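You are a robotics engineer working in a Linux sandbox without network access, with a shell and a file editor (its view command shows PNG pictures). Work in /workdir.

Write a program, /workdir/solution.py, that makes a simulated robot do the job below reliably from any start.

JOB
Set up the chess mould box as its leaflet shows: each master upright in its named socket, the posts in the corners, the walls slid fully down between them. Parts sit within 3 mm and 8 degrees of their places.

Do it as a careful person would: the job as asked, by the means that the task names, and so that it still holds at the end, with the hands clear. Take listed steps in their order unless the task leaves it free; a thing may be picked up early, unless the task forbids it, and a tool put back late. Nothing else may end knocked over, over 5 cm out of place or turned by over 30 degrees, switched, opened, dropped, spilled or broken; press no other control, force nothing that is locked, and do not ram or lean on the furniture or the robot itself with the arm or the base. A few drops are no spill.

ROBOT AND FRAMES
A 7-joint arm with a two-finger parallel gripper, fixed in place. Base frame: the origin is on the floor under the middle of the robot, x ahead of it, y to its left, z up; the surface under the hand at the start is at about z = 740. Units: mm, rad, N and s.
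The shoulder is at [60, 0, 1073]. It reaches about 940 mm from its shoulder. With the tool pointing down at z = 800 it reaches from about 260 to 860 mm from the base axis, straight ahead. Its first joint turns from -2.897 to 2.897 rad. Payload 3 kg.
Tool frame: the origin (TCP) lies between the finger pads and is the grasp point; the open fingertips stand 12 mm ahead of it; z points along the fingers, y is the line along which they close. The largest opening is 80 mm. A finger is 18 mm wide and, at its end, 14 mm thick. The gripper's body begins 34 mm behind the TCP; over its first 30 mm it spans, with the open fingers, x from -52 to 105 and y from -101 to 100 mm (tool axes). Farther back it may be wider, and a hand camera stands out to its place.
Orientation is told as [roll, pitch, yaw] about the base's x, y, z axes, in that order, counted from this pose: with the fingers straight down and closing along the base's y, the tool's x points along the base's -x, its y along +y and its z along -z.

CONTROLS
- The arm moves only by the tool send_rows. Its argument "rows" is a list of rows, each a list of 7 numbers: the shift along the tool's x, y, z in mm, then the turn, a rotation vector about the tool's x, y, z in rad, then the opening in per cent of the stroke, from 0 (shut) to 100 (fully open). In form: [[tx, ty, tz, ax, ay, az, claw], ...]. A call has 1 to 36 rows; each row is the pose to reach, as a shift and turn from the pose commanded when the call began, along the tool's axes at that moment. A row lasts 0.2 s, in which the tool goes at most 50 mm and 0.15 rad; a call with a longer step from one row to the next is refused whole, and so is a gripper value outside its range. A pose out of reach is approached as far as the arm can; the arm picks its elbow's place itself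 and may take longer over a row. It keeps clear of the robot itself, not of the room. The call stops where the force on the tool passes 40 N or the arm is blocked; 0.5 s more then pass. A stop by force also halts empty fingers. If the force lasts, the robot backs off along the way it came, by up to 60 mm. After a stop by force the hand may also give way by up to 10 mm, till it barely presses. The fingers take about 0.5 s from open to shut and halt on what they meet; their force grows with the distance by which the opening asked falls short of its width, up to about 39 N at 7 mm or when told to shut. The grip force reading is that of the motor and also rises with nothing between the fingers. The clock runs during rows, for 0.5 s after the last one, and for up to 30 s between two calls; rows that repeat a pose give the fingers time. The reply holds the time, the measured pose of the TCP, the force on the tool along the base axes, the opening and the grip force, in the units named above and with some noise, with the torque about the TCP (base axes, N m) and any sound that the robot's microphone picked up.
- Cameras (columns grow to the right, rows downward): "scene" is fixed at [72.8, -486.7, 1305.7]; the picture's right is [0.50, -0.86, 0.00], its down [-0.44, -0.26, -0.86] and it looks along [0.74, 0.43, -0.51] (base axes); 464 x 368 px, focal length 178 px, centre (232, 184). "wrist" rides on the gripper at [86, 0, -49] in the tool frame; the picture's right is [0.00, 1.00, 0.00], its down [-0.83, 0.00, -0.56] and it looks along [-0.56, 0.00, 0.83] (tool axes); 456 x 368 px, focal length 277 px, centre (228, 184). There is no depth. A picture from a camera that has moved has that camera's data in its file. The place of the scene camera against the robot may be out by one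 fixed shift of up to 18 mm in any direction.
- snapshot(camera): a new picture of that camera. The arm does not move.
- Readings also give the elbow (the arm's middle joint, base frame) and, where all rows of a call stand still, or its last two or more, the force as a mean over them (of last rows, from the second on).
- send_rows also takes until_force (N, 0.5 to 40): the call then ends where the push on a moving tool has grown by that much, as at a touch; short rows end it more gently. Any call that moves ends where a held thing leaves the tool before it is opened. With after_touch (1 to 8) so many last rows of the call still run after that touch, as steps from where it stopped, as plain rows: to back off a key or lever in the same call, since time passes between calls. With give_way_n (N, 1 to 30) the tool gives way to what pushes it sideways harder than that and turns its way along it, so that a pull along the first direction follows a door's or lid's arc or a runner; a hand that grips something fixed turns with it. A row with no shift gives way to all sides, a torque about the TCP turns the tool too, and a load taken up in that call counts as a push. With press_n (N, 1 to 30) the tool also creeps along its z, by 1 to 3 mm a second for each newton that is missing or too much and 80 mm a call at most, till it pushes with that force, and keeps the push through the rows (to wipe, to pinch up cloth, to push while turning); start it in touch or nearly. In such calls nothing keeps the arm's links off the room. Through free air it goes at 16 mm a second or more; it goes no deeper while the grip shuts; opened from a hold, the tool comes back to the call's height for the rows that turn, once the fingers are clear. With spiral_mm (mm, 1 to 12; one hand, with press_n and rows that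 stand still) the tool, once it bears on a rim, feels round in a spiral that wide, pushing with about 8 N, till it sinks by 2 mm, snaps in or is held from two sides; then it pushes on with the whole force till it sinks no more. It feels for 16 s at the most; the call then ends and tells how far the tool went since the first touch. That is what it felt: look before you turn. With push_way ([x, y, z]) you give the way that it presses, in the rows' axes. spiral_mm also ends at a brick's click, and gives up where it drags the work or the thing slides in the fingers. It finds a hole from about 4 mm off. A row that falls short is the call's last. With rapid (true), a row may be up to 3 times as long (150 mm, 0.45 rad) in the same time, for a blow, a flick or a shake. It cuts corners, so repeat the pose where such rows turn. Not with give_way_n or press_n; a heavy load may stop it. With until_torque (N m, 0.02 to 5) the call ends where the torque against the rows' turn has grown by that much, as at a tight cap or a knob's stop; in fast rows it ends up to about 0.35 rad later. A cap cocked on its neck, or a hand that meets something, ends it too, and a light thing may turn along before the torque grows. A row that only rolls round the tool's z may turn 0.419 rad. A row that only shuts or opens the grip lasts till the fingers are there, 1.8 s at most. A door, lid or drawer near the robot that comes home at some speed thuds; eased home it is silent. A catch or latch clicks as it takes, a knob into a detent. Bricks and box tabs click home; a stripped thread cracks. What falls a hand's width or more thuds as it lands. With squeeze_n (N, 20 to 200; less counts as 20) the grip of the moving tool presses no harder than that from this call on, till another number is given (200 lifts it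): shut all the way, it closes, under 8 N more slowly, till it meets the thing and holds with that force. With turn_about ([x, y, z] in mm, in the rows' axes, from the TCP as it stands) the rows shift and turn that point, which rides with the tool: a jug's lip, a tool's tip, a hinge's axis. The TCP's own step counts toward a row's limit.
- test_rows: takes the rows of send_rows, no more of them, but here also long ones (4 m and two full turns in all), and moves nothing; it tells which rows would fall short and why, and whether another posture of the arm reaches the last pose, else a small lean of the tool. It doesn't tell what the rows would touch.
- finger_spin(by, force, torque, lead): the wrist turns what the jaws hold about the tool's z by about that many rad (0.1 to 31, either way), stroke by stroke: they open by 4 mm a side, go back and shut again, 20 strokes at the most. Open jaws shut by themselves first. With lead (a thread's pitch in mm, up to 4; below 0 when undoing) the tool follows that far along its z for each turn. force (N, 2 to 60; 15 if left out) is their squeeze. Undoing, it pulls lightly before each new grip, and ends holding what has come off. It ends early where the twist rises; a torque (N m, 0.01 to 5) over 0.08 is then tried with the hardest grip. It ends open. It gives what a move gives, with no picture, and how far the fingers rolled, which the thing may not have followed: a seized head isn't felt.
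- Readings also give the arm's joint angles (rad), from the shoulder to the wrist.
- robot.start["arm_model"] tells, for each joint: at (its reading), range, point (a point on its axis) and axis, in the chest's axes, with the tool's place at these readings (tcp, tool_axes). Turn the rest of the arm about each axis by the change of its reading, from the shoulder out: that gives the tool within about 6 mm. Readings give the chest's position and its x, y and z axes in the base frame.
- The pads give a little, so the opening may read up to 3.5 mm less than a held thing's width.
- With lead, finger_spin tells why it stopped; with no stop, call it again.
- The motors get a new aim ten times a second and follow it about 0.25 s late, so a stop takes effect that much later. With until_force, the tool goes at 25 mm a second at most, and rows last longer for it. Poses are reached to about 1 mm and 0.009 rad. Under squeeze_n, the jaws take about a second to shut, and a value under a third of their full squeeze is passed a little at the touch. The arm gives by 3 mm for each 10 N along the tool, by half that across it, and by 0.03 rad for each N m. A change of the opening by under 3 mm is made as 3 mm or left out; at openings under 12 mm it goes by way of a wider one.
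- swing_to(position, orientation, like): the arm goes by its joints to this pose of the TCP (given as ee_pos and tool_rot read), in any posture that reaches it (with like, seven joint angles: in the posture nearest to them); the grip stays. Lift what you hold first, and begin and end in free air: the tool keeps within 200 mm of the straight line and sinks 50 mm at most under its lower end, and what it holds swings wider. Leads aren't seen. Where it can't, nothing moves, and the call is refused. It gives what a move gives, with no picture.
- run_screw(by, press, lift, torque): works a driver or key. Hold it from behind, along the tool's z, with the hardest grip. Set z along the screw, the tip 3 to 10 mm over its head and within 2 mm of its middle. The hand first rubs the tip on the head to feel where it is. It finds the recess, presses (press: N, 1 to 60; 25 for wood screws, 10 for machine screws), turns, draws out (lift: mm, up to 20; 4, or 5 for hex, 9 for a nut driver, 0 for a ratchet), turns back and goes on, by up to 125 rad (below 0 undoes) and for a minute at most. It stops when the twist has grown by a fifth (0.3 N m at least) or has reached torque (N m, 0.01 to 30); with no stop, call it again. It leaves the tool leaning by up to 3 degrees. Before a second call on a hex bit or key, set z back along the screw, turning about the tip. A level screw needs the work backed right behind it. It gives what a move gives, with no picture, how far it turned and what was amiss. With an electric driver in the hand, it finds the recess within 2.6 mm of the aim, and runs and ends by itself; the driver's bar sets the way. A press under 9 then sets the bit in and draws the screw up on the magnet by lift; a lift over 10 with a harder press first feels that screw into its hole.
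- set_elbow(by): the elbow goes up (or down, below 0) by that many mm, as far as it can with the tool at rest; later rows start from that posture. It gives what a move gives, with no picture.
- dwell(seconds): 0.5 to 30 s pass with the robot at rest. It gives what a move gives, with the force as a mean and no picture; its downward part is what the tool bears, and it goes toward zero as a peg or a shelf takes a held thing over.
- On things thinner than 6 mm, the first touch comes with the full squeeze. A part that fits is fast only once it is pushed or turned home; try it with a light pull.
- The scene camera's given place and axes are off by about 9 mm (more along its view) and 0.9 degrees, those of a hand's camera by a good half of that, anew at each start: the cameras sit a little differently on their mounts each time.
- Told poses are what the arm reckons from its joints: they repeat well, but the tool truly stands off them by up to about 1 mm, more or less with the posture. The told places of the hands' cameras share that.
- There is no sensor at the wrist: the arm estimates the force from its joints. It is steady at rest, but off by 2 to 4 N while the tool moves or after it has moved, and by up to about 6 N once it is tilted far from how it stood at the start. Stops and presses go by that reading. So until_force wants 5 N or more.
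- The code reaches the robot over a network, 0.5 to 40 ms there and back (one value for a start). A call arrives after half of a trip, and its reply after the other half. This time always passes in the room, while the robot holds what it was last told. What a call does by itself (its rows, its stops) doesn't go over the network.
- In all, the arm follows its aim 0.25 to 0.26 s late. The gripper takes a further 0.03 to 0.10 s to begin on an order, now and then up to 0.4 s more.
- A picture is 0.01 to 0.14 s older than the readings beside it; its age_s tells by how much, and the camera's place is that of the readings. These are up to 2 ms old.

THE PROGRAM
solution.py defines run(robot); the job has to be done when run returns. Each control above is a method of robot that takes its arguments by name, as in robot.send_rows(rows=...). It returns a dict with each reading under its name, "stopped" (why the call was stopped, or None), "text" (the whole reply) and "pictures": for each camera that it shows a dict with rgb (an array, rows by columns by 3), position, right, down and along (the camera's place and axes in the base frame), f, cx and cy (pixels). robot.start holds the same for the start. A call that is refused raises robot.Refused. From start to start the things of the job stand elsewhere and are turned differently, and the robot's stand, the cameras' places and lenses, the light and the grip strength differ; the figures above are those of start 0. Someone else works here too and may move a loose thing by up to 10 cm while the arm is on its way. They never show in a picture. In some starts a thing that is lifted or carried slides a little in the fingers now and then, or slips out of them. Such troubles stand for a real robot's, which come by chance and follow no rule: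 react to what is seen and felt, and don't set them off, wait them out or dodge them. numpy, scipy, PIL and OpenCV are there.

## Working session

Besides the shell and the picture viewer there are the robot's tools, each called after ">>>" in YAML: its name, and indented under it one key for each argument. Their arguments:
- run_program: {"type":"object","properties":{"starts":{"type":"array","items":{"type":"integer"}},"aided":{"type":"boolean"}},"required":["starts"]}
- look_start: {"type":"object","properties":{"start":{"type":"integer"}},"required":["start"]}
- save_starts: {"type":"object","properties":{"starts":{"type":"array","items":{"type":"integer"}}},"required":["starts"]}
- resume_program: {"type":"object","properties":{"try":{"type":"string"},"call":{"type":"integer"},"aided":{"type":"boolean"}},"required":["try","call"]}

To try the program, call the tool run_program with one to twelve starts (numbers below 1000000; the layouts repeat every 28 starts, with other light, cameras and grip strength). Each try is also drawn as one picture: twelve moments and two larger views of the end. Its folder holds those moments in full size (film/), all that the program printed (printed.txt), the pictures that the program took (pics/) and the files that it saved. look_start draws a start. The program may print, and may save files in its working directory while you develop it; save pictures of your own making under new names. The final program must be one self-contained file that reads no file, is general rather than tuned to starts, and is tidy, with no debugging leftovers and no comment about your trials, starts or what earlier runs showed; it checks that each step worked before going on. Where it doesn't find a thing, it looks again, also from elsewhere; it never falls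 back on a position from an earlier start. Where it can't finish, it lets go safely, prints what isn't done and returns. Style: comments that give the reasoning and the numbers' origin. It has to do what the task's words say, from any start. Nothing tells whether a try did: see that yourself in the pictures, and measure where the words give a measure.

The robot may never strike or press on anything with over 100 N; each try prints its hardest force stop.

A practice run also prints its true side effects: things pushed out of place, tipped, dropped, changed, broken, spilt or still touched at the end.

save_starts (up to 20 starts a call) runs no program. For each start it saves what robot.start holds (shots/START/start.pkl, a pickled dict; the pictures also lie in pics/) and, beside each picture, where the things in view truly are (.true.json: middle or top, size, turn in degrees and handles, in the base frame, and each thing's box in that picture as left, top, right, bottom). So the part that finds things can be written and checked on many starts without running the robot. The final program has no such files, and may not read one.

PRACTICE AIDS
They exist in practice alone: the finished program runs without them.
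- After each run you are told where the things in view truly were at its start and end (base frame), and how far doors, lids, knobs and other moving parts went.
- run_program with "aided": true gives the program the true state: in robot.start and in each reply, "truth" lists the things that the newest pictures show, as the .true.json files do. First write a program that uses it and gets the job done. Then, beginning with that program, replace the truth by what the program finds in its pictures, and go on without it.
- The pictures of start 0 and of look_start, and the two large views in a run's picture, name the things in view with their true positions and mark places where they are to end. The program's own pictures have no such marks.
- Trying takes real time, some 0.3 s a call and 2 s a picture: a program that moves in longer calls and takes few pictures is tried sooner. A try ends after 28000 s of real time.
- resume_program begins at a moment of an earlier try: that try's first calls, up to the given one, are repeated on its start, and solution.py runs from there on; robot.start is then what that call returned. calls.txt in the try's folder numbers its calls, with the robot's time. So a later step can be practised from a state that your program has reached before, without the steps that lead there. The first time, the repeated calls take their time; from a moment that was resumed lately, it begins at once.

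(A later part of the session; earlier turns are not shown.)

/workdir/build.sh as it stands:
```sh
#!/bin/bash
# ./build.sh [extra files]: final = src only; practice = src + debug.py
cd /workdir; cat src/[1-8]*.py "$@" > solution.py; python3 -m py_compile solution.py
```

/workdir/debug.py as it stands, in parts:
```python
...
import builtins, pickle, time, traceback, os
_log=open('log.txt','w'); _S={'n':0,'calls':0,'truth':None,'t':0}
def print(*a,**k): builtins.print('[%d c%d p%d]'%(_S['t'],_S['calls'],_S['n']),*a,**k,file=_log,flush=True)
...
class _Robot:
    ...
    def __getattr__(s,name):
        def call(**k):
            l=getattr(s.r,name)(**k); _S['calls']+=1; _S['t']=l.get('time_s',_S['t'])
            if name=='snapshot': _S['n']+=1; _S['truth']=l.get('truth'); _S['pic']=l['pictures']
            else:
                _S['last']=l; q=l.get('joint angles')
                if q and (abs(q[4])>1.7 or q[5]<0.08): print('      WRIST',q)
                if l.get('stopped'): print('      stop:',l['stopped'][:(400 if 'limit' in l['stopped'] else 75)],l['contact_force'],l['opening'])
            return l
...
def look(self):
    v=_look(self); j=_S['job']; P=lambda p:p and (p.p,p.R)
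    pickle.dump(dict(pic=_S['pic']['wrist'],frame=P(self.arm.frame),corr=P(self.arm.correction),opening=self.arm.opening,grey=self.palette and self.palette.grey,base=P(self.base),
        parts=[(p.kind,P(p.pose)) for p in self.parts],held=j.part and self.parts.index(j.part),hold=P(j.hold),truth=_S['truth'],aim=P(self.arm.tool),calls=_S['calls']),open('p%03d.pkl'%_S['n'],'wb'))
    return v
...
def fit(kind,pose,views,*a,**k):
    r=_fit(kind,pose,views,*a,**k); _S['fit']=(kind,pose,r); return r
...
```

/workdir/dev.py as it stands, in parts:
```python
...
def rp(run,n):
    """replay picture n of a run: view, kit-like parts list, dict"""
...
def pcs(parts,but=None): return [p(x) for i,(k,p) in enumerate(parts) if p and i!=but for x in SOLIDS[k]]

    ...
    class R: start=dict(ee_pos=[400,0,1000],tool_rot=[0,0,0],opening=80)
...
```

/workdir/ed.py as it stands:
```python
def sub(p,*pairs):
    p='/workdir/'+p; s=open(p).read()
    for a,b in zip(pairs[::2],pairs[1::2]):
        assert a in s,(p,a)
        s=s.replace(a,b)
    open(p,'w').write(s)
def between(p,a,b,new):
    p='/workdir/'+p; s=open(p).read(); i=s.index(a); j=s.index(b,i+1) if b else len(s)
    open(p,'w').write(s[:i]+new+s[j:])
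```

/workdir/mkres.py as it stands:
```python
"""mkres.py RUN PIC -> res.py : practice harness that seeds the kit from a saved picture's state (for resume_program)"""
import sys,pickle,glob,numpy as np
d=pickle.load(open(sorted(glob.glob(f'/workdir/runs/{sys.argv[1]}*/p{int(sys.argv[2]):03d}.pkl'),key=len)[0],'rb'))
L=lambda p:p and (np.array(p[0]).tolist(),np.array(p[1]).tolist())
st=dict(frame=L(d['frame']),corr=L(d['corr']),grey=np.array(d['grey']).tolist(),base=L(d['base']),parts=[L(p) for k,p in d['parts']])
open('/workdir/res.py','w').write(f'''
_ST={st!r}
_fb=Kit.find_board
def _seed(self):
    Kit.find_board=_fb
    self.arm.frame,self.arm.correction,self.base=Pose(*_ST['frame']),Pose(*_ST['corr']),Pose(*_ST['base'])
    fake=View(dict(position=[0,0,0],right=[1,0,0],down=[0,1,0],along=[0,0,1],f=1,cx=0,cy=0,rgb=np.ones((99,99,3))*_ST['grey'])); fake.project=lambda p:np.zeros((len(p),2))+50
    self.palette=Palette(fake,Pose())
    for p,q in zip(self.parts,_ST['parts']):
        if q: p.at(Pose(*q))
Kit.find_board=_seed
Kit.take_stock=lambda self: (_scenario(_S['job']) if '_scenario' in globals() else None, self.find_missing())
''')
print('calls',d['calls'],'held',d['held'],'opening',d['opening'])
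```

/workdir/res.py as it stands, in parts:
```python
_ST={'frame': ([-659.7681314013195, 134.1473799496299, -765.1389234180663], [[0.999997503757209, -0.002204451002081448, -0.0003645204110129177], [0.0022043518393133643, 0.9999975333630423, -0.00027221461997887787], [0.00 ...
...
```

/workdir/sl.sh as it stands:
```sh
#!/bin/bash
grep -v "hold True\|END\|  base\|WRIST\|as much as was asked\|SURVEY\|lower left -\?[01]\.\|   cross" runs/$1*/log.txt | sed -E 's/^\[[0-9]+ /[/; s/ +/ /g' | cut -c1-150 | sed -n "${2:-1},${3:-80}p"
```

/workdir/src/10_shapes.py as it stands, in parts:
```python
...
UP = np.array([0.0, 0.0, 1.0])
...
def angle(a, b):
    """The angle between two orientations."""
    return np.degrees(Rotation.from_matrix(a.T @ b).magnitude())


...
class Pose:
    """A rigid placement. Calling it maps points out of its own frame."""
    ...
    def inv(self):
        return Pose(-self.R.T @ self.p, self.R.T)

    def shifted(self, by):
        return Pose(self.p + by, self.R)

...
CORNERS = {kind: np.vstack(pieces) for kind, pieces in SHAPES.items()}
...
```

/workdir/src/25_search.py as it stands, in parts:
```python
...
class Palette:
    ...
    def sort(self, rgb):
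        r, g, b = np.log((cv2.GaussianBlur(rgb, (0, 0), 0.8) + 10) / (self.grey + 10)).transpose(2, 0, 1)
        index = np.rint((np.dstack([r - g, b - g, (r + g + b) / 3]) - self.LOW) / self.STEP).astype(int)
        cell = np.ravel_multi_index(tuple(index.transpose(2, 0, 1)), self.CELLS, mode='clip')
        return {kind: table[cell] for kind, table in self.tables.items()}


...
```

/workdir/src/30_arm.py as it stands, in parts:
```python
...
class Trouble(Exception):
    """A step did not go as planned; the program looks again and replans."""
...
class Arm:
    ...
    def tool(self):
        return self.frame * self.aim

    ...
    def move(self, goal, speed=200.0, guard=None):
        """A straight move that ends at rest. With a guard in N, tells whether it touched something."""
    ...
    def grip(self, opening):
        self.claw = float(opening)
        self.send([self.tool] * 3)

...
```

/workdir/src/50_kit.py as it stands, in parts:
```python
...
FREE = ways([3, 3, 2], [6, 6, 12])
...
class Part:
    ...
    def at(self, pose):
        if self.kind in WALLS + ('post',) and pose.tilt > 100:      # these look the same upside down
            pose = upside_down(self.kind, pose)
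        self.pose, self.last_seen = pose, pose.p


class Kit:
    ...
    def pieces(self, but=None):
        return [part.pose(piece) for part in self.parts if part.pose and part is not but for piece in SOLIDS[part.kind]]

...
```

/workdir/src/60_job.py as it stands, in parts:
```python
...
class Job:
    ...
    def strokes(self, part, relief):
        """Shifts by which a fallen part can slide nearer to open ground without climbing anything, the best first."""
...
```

```bash
cd /workdir
grep -n "limit" runs/022_start14/log.txt | cut -c1-420; for r in '/c205 p38\] SETD/,/c225 p46/' '/c237 p50\] SETD/,/c258 p57/' '/c270 p61\] SETD/,/c290 p69/'; do sed -n "${r}p" runs/022_start14/log.txt | tail -6 | cut -c1-170; done; python3 - <<'EOF'
from dev import *
for n in (43,44,54,55,65,66):
    v,parts,d=rp('022_start14',n)
    if d['held'] is None: print(n,'none'); continue
    p,q=fit('long',v.tool*Pose(*d['hold']),[v],FREE,(24,12,6,3,2),pcs(parts,d['held'])); nrm=p.R[:,1]*np.sign(p.R[:,1]@v.tool.R[:,2])
    print(n,'q%.2f'%q,'top leans away by %.2f'%-np.degrees(np.arcsin(nrm[2])),'sideways %.2f'%np.degrees(np.arcsin(p.R[2,2])),'foot',np.sort(p(CORNERS['long'])[:,2])[:4],'aim err',angle(Pose(*d['aim']).R,v.tool.R),(v.tool.inv()*p)([0,0,39]))
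EOF
./sl.sh 022 80 4000 | sed -E 's/^\[[^]]*\] //; s/\[.*//; s/[-0-9.]+//g' | sort | uniq -c | sort -rn | head -24
```

```text
1875:[7658 c4308 p1551]       stop: stopped in row 5: the force on the tool passed its limit at 40 N (the readings are from after the stop); the commanded pose is now the measured one [-1.0, 0.2, -2.3] 0.0
1876:[7658 c4308 p1551] stopped in row 5: the force on the tool passed its limit at 40 N (the readings are from after the stop); the commanded pose is now the measured one; looking again
2005:[8245 c4603 p1597]       stop: stopped in row 9: the force on the tool passed its limit at 40 N (the readings are from after the stop); the commanded pose is now the measured one [-1.1, -0.6, -1.6] 0.0
2006:[8245 c4603 p1597] stopped in row 9: the force on the tool passed its limit at 40 N (the readings are from after the stop); the commanded pose is now the measured one; looking again
[909 c214 p42]    hold True q0.96 d[ 0.1 -0.  -0.1] at [-219. -222.   58.]  (true-est [-0.6  1.3  0.1] y0 t90)
[911 c216 p43]    hold True q0.95 d[-0.1  0.  -0. ] at [-219. -222.   61.]  (true-est [-0.3  0.4  0.2] y147 t90)
[912 c217 p43]       stop: stopped in row 5: the force on the tool changed by as much as was asked; th [-1.4, -1.9, 1.2] 77.0
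[912 c217 p43]    lower left -0.5
[919 c219 p43] SURVEY [-216. -220.   51.]
[933 c225 p46]    seek long [-231.  -306.3  -22.5] y-97.9 t90.0  (true-est [ 0.5  0.7 -0.6] y0 t90)
[966 c245 p53]    hold True q0.90 d[-0.  -0.1 -0. ] at [-227. -300.   55.]  (true-est [ 0.4 -0.3  0.8] y0 t90)
[969 c247 p54]    hold True q0.86 d[ 0.4  0.4 -0.1] at [-227. -303.   60.]  (true-est [-0.2 -0.5  0.6] y137 t90)
[971 c248 p54]       stop: stopped in row 6: the force on the tool changed by as much as was asked; th [-1.9, -0.6, 0.4] 77.0
[971 c248 p54]    lower left -0.9
[978 c251 p54] SURVEY [-228. -304.   51.]
[994 c258 p57]    seek long [-257.5 -192.8  -22.5] y62.1 t90.0  (true-est [ 0.8  1.  -0.6] y-179 t90)
[1030 c279 p65]    hold True q0.96 d[0.3 0.3 0.2] at [-253. -184.   58.]  (true-est [-0.1  0.6  0.2] y-179 t90)
[1032 c281 p66]    hold True q0.90 d[0.1 0.1 0. ] at [-253. -185.   61.]  (true-est [-0.2  1.2 -0.2] y-123 t90)
[1033 c282 p66]       stop: stopped in row 6: the force on the tool changed by as much as was asked; th [0.4, -0.4, 2.7] 77.0
[1033 c282 p66]    lower left -0.4
[1040 c284 p66] SURVEY [-252. -184.   51.]
[1054 c290 p69] PICK long [-252.3 -185.1   52.1] y79.7 t90.1
43 q0.95 top leans away by 0.27 sideways 0.06 foot [-15.78 -15.75 -15.69 -15.67] aim err 0.022686074849703176 [ 3.28 -0.12 11.98]
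44 none
54 q0.86 top leans away by 0.10 sideways 0.04 foot [-16.17 -16.17 -16.11 -16.1 ] aim err 0.16378758932475584 [ 5.67  0.1  11.63]
55 none
65 q0.96 top leans away by 15.15 sideways -0.17 foot [-16.9  -16.67 -15.59 -15.36] aim err 0.15158031170457428 [ 3.5  -0.15 11.88]
66 q0.90 top leans away by 0.16 sideways -0.34 foot [-15.63 -15.61 -15.16 -15.15] aim err 0.2666548441701916 [ 3.46 -0.17 11.85]
    250 lower left 
     84 seek queen 
     80 DRAG queen 
     70 spot 
     70 SETDOWN 
     53 PICK queen 
     52 gripped  yaw  tilt  q d
     38 the base is not where it was; putting the queen down
     31 the queen has moved in the fingers
     31 hold False q d
      2 stopped in row : the force on the tool passed its limit at  N (the readings are from after the stop); the commanded pose is now the m
      2 stop: stopped in row : the force on the tool passed its limit at  N (the readings are from after the stop); the commanded pose is now
      2 something was in the way; putting the queen down
      2 seek post 
      1 the queen is not where it was; looking again
      1 the queen is not between the fingers; looking again
      1 the queen does not go in; putting the queen down
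      1 stop: stopped in row : it sank and bears again, or is held from two sides; the 
      1 seek long 
      1 real  s, cpu  s
      1 not done: queen, long, long, short, short
```

```bash
cd /workdir && python3 - <<'EOF'
from ed import *
sub('debug.py',"            l=getattr(s.r,name)(**k);","            if time.time()-_T0>_LIMIT: raise s.Refused('practice time limit')\n            l=getattr(s.r,name)(**k);","_log=open(","_T0=time.time(); _LIMIT=2400\n_log=open(")
EOF
python3 mkres.py 022_start14 43; cat > s1.py <<'EOF'
def _scenario(job):
    arm,kit=job.arm,job.kit; part=[p for p in kit.parts if p.kind=='long' and p.pose.p[0]<-150][0]; arm.claw=0
    part.at(part.pose.shifted(-9.5*UP))
    def see(tag):
        v=kit.look(); p,q=fit('long',part.pose,[v],FREE,(24,12,6,3,2),kit.pieces(part)); part.at(p); n=p.R[:,1]*np.sign(p.R[:,1]@v.tool.R[:,2])
        print(tag,'q%.2f away %.2f'%(q,-np.degrees(np.arcsin(n[2]))),'in tool',(v.tool.inv()*p)([0,0,39]).round(2).tolist(),'mid',p([0,0,39]).round(2).tolist(),'tool',v.tool.p.round(2).tolist(),arm.opening,_S.get('last',{}).get('contact_force'))
    see('held'); see('held'); arm.grip(80); see('open'); see('open'); job.arm.robot.dwell(seconds=1); see('open')
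    for k in range(5):
        arm.move(arm.tool.shifted(15*UP),30); see('up')
    raise Trouble('experiment over')
EOF
./build.sh debug.py res.py s1.py
```

```text
calls 216 held 10 opening 77.0
```

>>> resume_program:
  try: "022_start14"
  call: 217

```text
start 14: the program ran to its end; ended at 353 s after 18 calls; force stops 0; side effects: none; picture: runs/023_start14/film.png
truly, at the start (base frame, mm): blue bishop master middle [660.0, 90.0, 775.0], turned -90.0 degrees; white king master middle [662.0, 142.0, 782.0], turned 71.0 degrees; red queen master middle [651.0, 12.0, 779.0], turned -64.0 degrees; green rook master middle [585.0, 90.0, 771.0], turned -90.0 degrees; grey pawn master middle [585.0, 25.0, 768.0], turned -90.0 degrees; yellow knight master middle [585.0, 155.0, 774.0], turned -90.0 degrees; slotted corner post middle [745.0, 15.0, 793.0], turned -90.0 degrees; slotted corner post middle [745.0, 70.0, 793.0], turned -90.0 degrees; slotted corner post middle [745.0, 125.0, 793.0], turned -90.0 degrees; slotted corner post middle [745.0, 180.0, 793.0], turned -90.0 degrees; long mould wall middle [660.0, -460.0, 788.0], turned 0.0 degrees; long mould wall middle [660.0, -405.0, 788.0], turned 0.0 degrees; short mould wall middle [660.0, -350.0, 788.0], turned 0.0 degrees; short mould wall middle [660.0, -295.0, 788.0], turned 0.0 degrees
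truly, at the end (base frame, mm): blue bishop master middle [682.0, -89.0, 786.0], turned -125.0 degrees; white king master middle [682.0, -135.0, 793.0], turned 92.0 degrees; red queen master middle [682.0, -181.0, 790.0], turned -59.0 degrees; green rook master middle [638.0, -89.0, 782.0], turned -91.0 degrees; grey pawn master middle [638.0, -135.0, 779.0], turned -92.0 degrees; yellow knight master middle [639.0, -181.0, 785.0], turned -90.0 degrees; slotted corner post middle [730.0, -114.0, 809.0], turned 0.0 degrees; slotted corner post middle [745.0, 70.0, 793.0], turned -90.0 degrees; slotted corner post middle [745.0, 125.0, 793.0], turned -90.0 degrees; slotted corner post middle [745.0, 180.0, 793.0], turned -90.0 degrees; long mould wall middle [660.0, -460.0, 788.0], turned 0.0 degrees; long mould wall middle [660.0, -405.0, 788.0], turned 0.0 degrees; short mould wall middle [660.0, -350.0, 788.0], turned 0.0 degrees; short mould wall middle [660.0, -295.0, 788.0], turned 0.0 degrees; mould base middle [659.0, -135.0, 757.0], turned -90.0 degrees; chess mould parts board middle [685.0, -135.0, 750.0], turned -90.0 degrees
```

```bash
cd /workdir; grep -v END runs/023*/log.txt | cut -c1-200; sed -n 215,220p runs/022_start14/calls.txt; head -3 runs/022_start14/calls.txt
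```

```text
[0 c1 p1] held q0.00 away 15.50 in tool [328.46, -236.04, 22.23] mid [-257.67, -216.5, 48.33] tool [70.04, 20.65, 69.97] 20.0 None
[0 c2 p2] held q0.00 away 15.50 in tool [328.46, -236.04, 22.23] mid [-257.67, -216.5, 48.33] tool [70.04, 20.65, 69.97] 20.0 None
[341 c4 p3] open q0.00 away 15.50 in tool [328.58, -236.04, 22.15] mid [-257.67, -216.5, 48.33] tool [70.16, 20.65, 70.0] 79.9 [-0.5, -0.7, -0.5]
[341 c5 p4] open q0.00 away 15.50 in tool [328.58, -236.04, 22.18] mid [-257.67, -216.5, 48.33] tool [70.16, 20.65, 69.99] 79.9 [-0.5, -0.7, -0.5]
[343 c7 p5] open q0.00 away 15.50 in tool [328.59, -236.04, 22.15] mid [-257.67, -216.5, 48.33] tool [70.16, 20.65, 70.0] 79.9 [-0.5, -0.7, -0.5]
[345 c9 p6] up q0.00 away 15.50 in tool [328.73, -236.08, 37.21] mid [-257.67, -216.5, 48.33] tool [70.26, 20.78, 85.11] 79.9 [-0.9, -0.5, -0.8]
[346 c11 p7] up q0.00 away 15.50 in tool [328.67, -235.73, 52.47] mid [-257.67, -216.5, 48.33] tool [70.26, 20.37, 100.41] 79.9 [0.6, 0.3, 0.4]
[348 c13 p8] up q0.00 away 15.50 in tool [328.29, -236.19, 67.15] mid [-257.67, -216.5, 48.33] tool [69.94, 20.83, 114.89] 79.9 [-1.0, 0.4, -0.4]
[349 c15 p9] up q0.00 away 15.50 in tool [328.25, -236.45, 81.87] mid [-257.67, -216.5, 48.33] tool [69.93, 21.04, 129.69] 79.9 [-0.3, -1.0, -0.7]
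[351 c17 p10] up q0.00 away 15.50 in tool [327.86, -236.33, 96.94] mid [-257.67, -216.5, 48.33] tool [69.54, 20.94, 144.81] 79.9 [-0.3, 0.1, 0.3]
[351 c17 p10] giving up: experiment over
[352 c18 p10] not done: long, long, short, short
[352 c18 p10] real 10 s, cpu 1 s
215 336.7 s snapshot
216 339.9 s send_rows
217 339.9 s snapshot
218 343.0 s send_rows
219 343.0 s snapshot
220 346.2 s send_rows
1 0.0 s snapshot
2 4.3 s send_rows
3 4.3 s snapshot
```

```bash
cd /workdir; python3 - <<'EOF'
from ed import *
sub('mkres.py',"parts=[L(p) for k,p in d['parts']])","parts=[L(p) for k,p in d['parts']],hold=L(d['hold']),held=d['held'])")
sub('s1.py',"part.at(part.pose.shifted(-9.5*UP))","part.at(arm.tool*Pose(*_ST['hold']))")
EOF
python3 mkres.py 022_start14 43; ./build.sh debug.py res.py s1.py; sed -n 537,539p runs/022_start14/calls.txt
```

```text
calls 216 held 10 opening 77.0
537 911.1 s snapshot
538 912.8 s send_rows
539 914.0 s send_rows
```

>>> resume_program:
  try: "022_start14"
  call: 538

```text
start 14: the program ran to its end; ended at 926 s after 18 calls; force stops 0; side effects: none; picture: runs/024_start14/film.png
truly, at the start (base frame, mm): blue bishop master middle [660.0, 90.0, 775.0], turned -90.0 degrees; white king master middle [662.0, 142.0, 782.0], turned 71.0 degrees; red queen master middle [651.0, 12.0, 779.0], turned -64.0 degrees; green rook master middle [585.0, 90.0, 771.0], turned -90.0 degrees; grey pawn master middle [585.0, 25.0, 768.0], turned -90.0 degrees; yellow knight master middle [585.0, 155.0, 774.0], turned -90.0 degrees; slotted corner post middle [745.0, 15.0, 793.0], turned -90.0 degrees; slotted corner post middle [745.0, 70.0, 793.0], turned -90.0 degrees; slotted corner post middle [745.0, 125.0, 793.0],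 turned -90.0 degrees; slotted corner post middle [745.0, 180.0, 793.0], turned -90.0 degrees; long mould wall middle [660.0, -460.0, 788.0], turned 0.0 degrees; long mould wall middle [660.0, -405.0, 788.0], turned 0.0 degrees; short mould wall middle [660.0, -350.0, 788.0], turned 0.0 degrees; short mould wall middle [660.0, -295.0, 788.0], turned 0.0 degrees
truly, at the end (base frame, mm): slotted corner post middle [603.0, -217.0, 797.0], turned -180.0 degrees; long mould wall middle [720.0, -572.0, 748.0], turned -97.0 degrees; long mould wall middle [390.0, -435.0, 742.0], turned -98.0 degrees; short mould wall middle [659.0, -350.0, 788.0], turned 0.0 degrees; short mould wall middle [660.0, -295.0, 788.0], turned 0.0 degrees; mould base middle [659.0, -135.0, 757.0], turned -90.0 degrees; chess mould parts board middle [685.0, -135.0, 750.0], turned -90.0 degrees
```

```bash
cd /workdir; grep -v END runs/024*/log.txt | cut -c1-200
```

```text
[0 c1 p1] held q0.89 away 0.27 in tool [3.33, -0.11, 12.03] mid [-257.24, -216.56, 51.31] tool [-255.6, -204.18, 51.21] 77.0 None
[0 c2 p2] held q0.90 away 0.22 in tool [3.34, -0.14, 12.06] mid [-257.22, -216.59, 51.32] tool [-255.61, -204.18, 51.21] 77.0 None
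[914 c4 p3] open q0.16 away -6.25 in tool [6.16, 1.15, 12.91] mid [-258.61, -217.95, 53.82] tool [-255.51, -204.18, 51.21] 79.9 [-1.2, -1.7, 0.9]
[914 c5 p4] open q0.15 away -8.17 in tool [7.59, 2.54, 10.63] mid [-259.73, -215.94, 55.79] tool [-255.51, -204.18, 51.21] 79.9 [-1.2, -1.7, 0.9]
[916 c7 p5] open q0.14 away -8.87 in tool [8.54, 0.72, 7.51] mid [-257.55, -213.45, 57.52] tool [-255.51, -204.18, 51.21] 79.9 [-1.1, -1.8, 0.9]
[917 c9 p6] up q0.16 away -9.40 in tool [-4.62, -0.39, 10.23] mid [-256.22, -212.64, 59.31] tool [-255.41, -203.98, 66.41] 79.9 [-0.1, -0.6, 1.5]
[919 c11 p7] up q0.13 away -9.05 in tool [-19.0, -0.77, 15.2] mid [-255.91, -213.39, 58.83] tool [-255.33, -203.6, 81.11] 79.9 [-0.6, -1.9, 1.5]
[920 c13 p8] up q0.13 away -9.97 in tool [-33.75, -1.63, 17.64] mid [-255.01, -212.38, 59.05] tool [-255.52, -203.9, 96.21] 79.9 [0.2, -1.3, 0.6]
[922 c15 p9] up q0.13 away -9.86 in tool [-50.03, -0.35, 22.76] mid [-256.28, -212.87, 57.01] tool [-255.44, -203.82, 111.22] 79.9 [-1.4, -0.2, 0.1]
[924 c17 p10] up q0.15 away -10.23 in tool [-64.57, 0.43, 26.07] mid [-257.22, -212.28, 57.0] tool [-255.72, -203.91, 126.11] 79.9 [-1.1, -1.1, 0.8]
[924 c17 p10] giving up: experiment over
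[926 c18 p10] not done: long, long, short, short
[926 c18 p10] real 11 s, cpu 1 s
```

```bash
cd /workdir; grep -B1 "the base is not" runs/022_start14/log.txt | grep "  base" | cut -c1-100 | sed -n '1,6p;30,32p'; grep -n "calibrated" runs/022_start14/log.txt | cut -c1-110 | head -5;  ./sl.sh 022 80 112 | cut -c1-120; grep -B7 "passed its limit" runs/022_start14/log.txt | cut -c1-120 | head -9; grep -h "   base" runs/018*/log.txt | sed -E 's/.*base q([0-9.]+).*/\1/' | sort -n | head -12 | tr '\n' ' '
```

```text
[1263 c399 p94]    base q0.30 d[2.  0.6 0. ] [ 0.1 -0.2  0. ] y-0.0 t0.0
[1610 c606 p171]    base q0.14 d[-0.4  0.   0. ] [0. 0. 0.] y0.0 t0.0
[1740 c689 p203]    base q0.18 d[-1.   0.3  0. ] [0. 0. 0.] y0.0 t0.0
[1872 c776 p236]    base q0.15 d[-0.6  0.   0. ] [0. 0. 0.] y0.0 t0.0
[2002 c860 p268]    base q0.25 d[-0.5 -0.   0. ] [0. 0. 0.] y0.0 t0.0
[2462 c1095 p352]    base q0.18 d[-0.1  0.2  0. ] [-0.6  0.   0. ] y-0.1 t0.0
[6051 c3325 p1197]    base q0.25 d[0.5 0.6 0. ] [-0.3 -0.4  0. ] y0.0 t0.0
[6185 c3413 p1230]    base q0.26 d[0.3 0.6 0. ] [-0.3 -0.4  0. ] y0.0 t0.0
[6322 c3501 p1264]    base q0.23 d[0.4 0.4 0. ] [-0.3 -0.4  0. ] y0.0 t0.0
168:[1345 c448 p115] calibrated True [ 663.3 -129.5  765.2] y0.0 t0.1 [3.9 3.8 1.4]
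[c460 p120] gripped 19.2 yaw -0 tilt 0 q0.66 d[-1.2 -0. 0. ] (true-est [ 0.3 1.4 -0.3] y109 t0)
[c472 p123] something was in the way; putting the queen down
[c473 p124] SETDOWN [ 74.3 -121.3 5.5] y-50.1 t0.6
[c473 p124] spot [ 84. -148. -16.] y-50.0 t0.6 tool yaw 3 tilt 1
[c485 p128] seek post [-56.9 -82. -12. ] y-179.3 t0.0 (true-est [-0.5 0.6 -0.3] y89 t0)
[c485 p128] seek post [ 55.5 -82. -12. ] y179.8 t0.0 (true-est [ 0.2 1.5 -0.3] y-89 t0)
[c485 p128] seek long [139.8 1.2 -12.5] y99.1 t76.7 (true-est [-0.6 0.5 0.2] y0 t102)
[c485 p128] PICK queen [ 84.2 -148.5 -16. ] y-51.4 t0.6
[c491 p130] gripped 18.5 yaw -105 tilt 12 q0.70 d[ 0.1 -0. 0. ] (true-est [ 0.2 1.2 -0.4] y112 t0)
[c507 p135] the queen has moved in the fingers
[c507 p135] hold False q0.65 d[ 0.4 -0.1 1.4] at [ 17. -119. 14.] (true-est [-4.8 3.7 -1.3] y110 t0)
[c507 p135] SETDOWN [ 16.6 -118.8 13.8] y27.7 t20.0
[c507 p135] spot [ 84. -148. -16.] y26.2 t1.1 tool yaw -26 tilt 8
[c509 p136] the queen has moved in the fingers
[c509 p136] hold False q0.77 d[ 4. -2. -0.8] at [ 4. -60. 11.] (true-est [ 0.6 1. -1. ] y112 t0)
[c509 p136] SETDOWN [ 3.6 -60.3 10.7] y26.4 t3.5
[c509 p136] spot [ -96. -208. -16.] y26.3 t1.3 tool yaw -26 tilt 9
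[c533 p145] PICK queen [ -97.3 -207.9 -16. ] y24.3 t1.3
[c539 p147] gripped 18.9 yaw -0 tilt 12 q0.59 d[ 0.1 -0.2 0. ] (true-est [-0.3 1.7 -0.4] y114 t0)
[c563 p156] the queen has moved in the fingers
[c563 p156] hold False q0.22 d[ 0.2 -0. 0.4] at [ 91. -88. 12.] (true-est [-0.2 0.8 -0.7] y114 t0)
[c563 p156] SETDOWN [ 90.7 -88.4 12.4] y19.9 t1.4
[c563 p156] spot [ 108. -256. -16.] y20.0 t2.0 tool yaw -4 tilt 12
[c578 p161] PICK queen [ 107.6 -256.5 -16. ] y19.6 t2.0
[c584 p163] gripped 18.5 yaw 0 tilt 12 q0.66 d[ 0.5 -0.1 0. ] (true-est [-0.9 1.1 -0.5] y110 t0)
[c606 p171] the base is not where it was; putting the queen down
[c607 p172] SETDOWN [ 21.9 -45.7 25.3] y20.0 t2.1
[c607 p172] spot [ -96. -148. -16.] y40.0 t2.9 tool yaw 17 tilt 12
[c649 p188] PICK queen [ -96.6 -148.4 -16. ] y40.8 t2.9
[c655 p190] gripped 19.2 yaw -0 tilt 12 q0.70 d[ 0.6 -0.1 0. ] (true-est [-0.1 1.1 -0.3] y105 t0)
[c689 p203] the base is not where it was; putting the queen down
[c690 p204] SETDOWN [ 21.8 -46.2 23.1] y49.9 t2.9
[c690 p204] spot [ -84. -160. -16.] y70.0 t4.1 tool yaw 25 tilt 13
[7621 c4289 p1548]    lower left -10.4
[7624 c4291 p1548]       stop: stopped in row 1: the force on the tool changed by as much as was asked; th [-1.7, 1.7, 2
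[7626 c4292 p1548] SURVEY [-151. -161.   -0.]
[7637 c4299 p1551]    seek queen [ -94.9 -160.3   -0.3] y2.9 t98.0  (true-est [-0.6  2.   0.2] y107 t97)
[7637 c4299 p1551] DRAG queen [ -94.9 -160.3   -0.3] y2.9 t98.0
[7648 c4302 p1551]    lower left -5.8
[7654 c4305 p1551]    lower left -25.1
[7658 c4308 p1551]       stop: stopped in row 5: the force on the tool passed its limit at 40 N (the readings are from a
[7658 c4308 p1551] stopped in row 5: the force on the tool passed its limit at 40 N (the readings are from after the sto
0.45 0.45 0.49 0.52 0.52 0.52 0.53 0.53 0.55 0.55 0.55 0.56 
```

```bash
cd /workdir && wc -l src/*.py && cat build.sh && cat debug.py
```

```text
  153 src/10_shapes.py
  258 src/20_vision.py
  180 src/25_search.py
  132 src/30_arm.py
  128 src/40_plan.py
  294 src/50_kit.py
  505 src/60_job.py
 1650 total
#!/bin/bash
# ./build.sh [extra files]: final = src only; practice = src + debug.py
cd /workdir; cat src/[1-8]*.py "$@" > solution.py; python3 -m py_compile solution.py


# ---- practice harness (never part of the final program)
import builtins, pickle, time, traceback, os
_T0=time.time(); _LIMIT=2400
_log=open('log.txt','w'); _S={'n':0,'calls':0,'truth':None,'t':0}
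def print(*a,**k): builtins.print('[%d c%d p%d]'%(_S['t'],_S['calls'],_S['n']),*a,**k,file=_log,flush=True)
np.set_printoptions(suppress=True,precision=1,linewidth=170)
class _Robot:
    def __init__(s,r): s.r=r; s.start=r.start; s.Refused=r.Refused
    def __getattr__(s,name):
        def call(**k):
            if time.time()-_T0>_LIMIT: raise s.Refused('practice time limit')
            l=getattr(s.r,name)(**k); _S['calls']+=1; _S['t']=l.get('time_s',_S['t'])
            if name=='snapshot': _S['n']+=1; _S['truth']=l.get('truth'); _S['pic']=l['pictures']
            else:
                _S['last']=l; q=l.get('joint angles')
                if q and (abs(q[4])>1.7 or q[5]<0.08): print('      WRIST',q)
                if l.get('stopped'): print('      stop:',l['stopped'][:(400 if 'limit' in l['stopped'] else 75)],l['contact_force'],l['opening'])
            return l
        return call
def _fmt(p): return '%s y%.1f t%.1f'%(p.p,heading(p.R[:,0]),p.tilt) if p else 'None'
def _true(kind,pose):
    if not _S['truth']: return ''
    arm=_S['job'].arm; c=pose([0,0,HEIGHT[kind]/2]); T=[t for t in _S['truth'] if kind in t['name']]
    if not T: return ' (unlisted)'
    t=min(T,key=lambda t:np.linalg.norm(arm.frame(t['centre'])-c))
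    return ' (true-est %s y%d t%s)'%(arm.frame(t['centre'])-c,(t['yaw']+heading(arm.frame.R[:,0])+(0 if kind in WALLS else 90)-heading(pose.R[:,0])+180)%360-180,t['tilt'])
_look=Kit.look
def look(self):
    v=_look(self); j=_S['job']; P=lambda p:p and (p.p,p.R)
    pickle.dump(dict(pic=_S['pic']['wrist'],frame=P(self.arm.frame),corr=P(self.arm.correction),opening=self.arm.opening,grey=self.palette and self.palette.grey,base=P(self.base),
        parts=[(p.kind,P(p.pose)) for p in self.parts],held=j.part and self.parts.index(j.part),hold=P(j.hold),truth=_S['truth'],aim=P(self.arm.tool),calls=_S['calls']),open('p%03d.pkl'%_S['n'],'wb'))
    return v
Kit.look=look
_fit=fit
def fit(kind,pose,views,*a,**k):
    r=_fit(kind,pose,views,*a,**k); _S['fit']=(kind,pose,r); return r
def _wrap(cls,name,before=None,after=None):
    f=getattr(cls,name)
    def g(self,*a,**k):
        if before: before(self,*a,**k)
        r=f(self,*a,**k)
        if after: after(self,r,*a,**k)
        return r
    setattr(cls,name,g)
def _lastfit():
    k,p0,(p,q)=_S['fit']; return 'q%.2f d%s'%(q,p.p-p0.p)
_wrap(Job,'pick',lambda s,p,g:print('PICK',p.kind,_fmt(p.pose)),lambda s,r,p,g:print('   gripped',s.arm.opening,'yaw %.0f tilt %.0f'%(s.arm.yaw(s.arm.tool),180-s.arm.tool.tilt),_lastfit(),_true(p.kind,p.pose)))
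_wrap(Job,'check_hold',None,lambda s,r:print('   hold',bool(r),_lastfit(),'at',s.part.pose.p.round(),_true(s.part.kind,s.part.pose)))
_wrap(Job,'lower',None,lambda s,r,*a:print('   lower left %.1f'%r))
_wrap(Job,'finish',None,lambda s,r,t:print('   DONE',bool(s.kit.placed(_S['fit'][0],t)),_S['fit'][0],_lastfit(),_true(_S['fit'][0],_S['fit'][2][0])))
_wrap(Kit,'read_cross',None,lambda s,r,p:print('   cross',_fmt(p.pose),_true('king',p.pose)))
_wrap(Job,'drag',lambda s,p:print('DRAG',p.kind,_fmt(p.pose)))
_wrap(Job,'set_down',lambda s,g:print('SETDOWN',_fmt(s.part.pose)))
_wrap(Job,'resting_place',None,lambda s,r,g:print('   spot',_fmt(r),'tool yaw %.0f tilt %.0f'%(s.arm.yaw(r*s.hold.inv()),180-(r*s.hold.inv()).tilt)))
_wrap(Kit,'check_base',None,lambda s,r,*a:print('   base',_lastfit(),_fmt(s.base)))
_wrap(Kit,'calibrate',None,lambda s,r:print('calibrated',r,_fmt(s.arm.frame.inv()),s.arm.correction.p))
_wrap(Kit,'seek',None,lambda s,r,p,*a:print('   seek',p.kind,_fmt(p.pose),_true(p.kind,p.pose) if p.pose else ''))
_wrap(Kit,'survey',lambda s,a,*k:print('SURVEY',np.round(a)))
_init=Job.__init__
def init(self,robot): _init(self,robot); _S['job']=self
Job.__init__=init
_run=run
def run(robot):
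    t=time.time()
    try: _run(_Robot(robot))
    except Exception: print(traceback.format_exc()); raise
    print('real %.0f s, cpu %.0f s'%(time.time()-t,time.process_time()))
    for p in _S['job'].kit.parts: print('END',p.kind,_fmt(p.pose))
```

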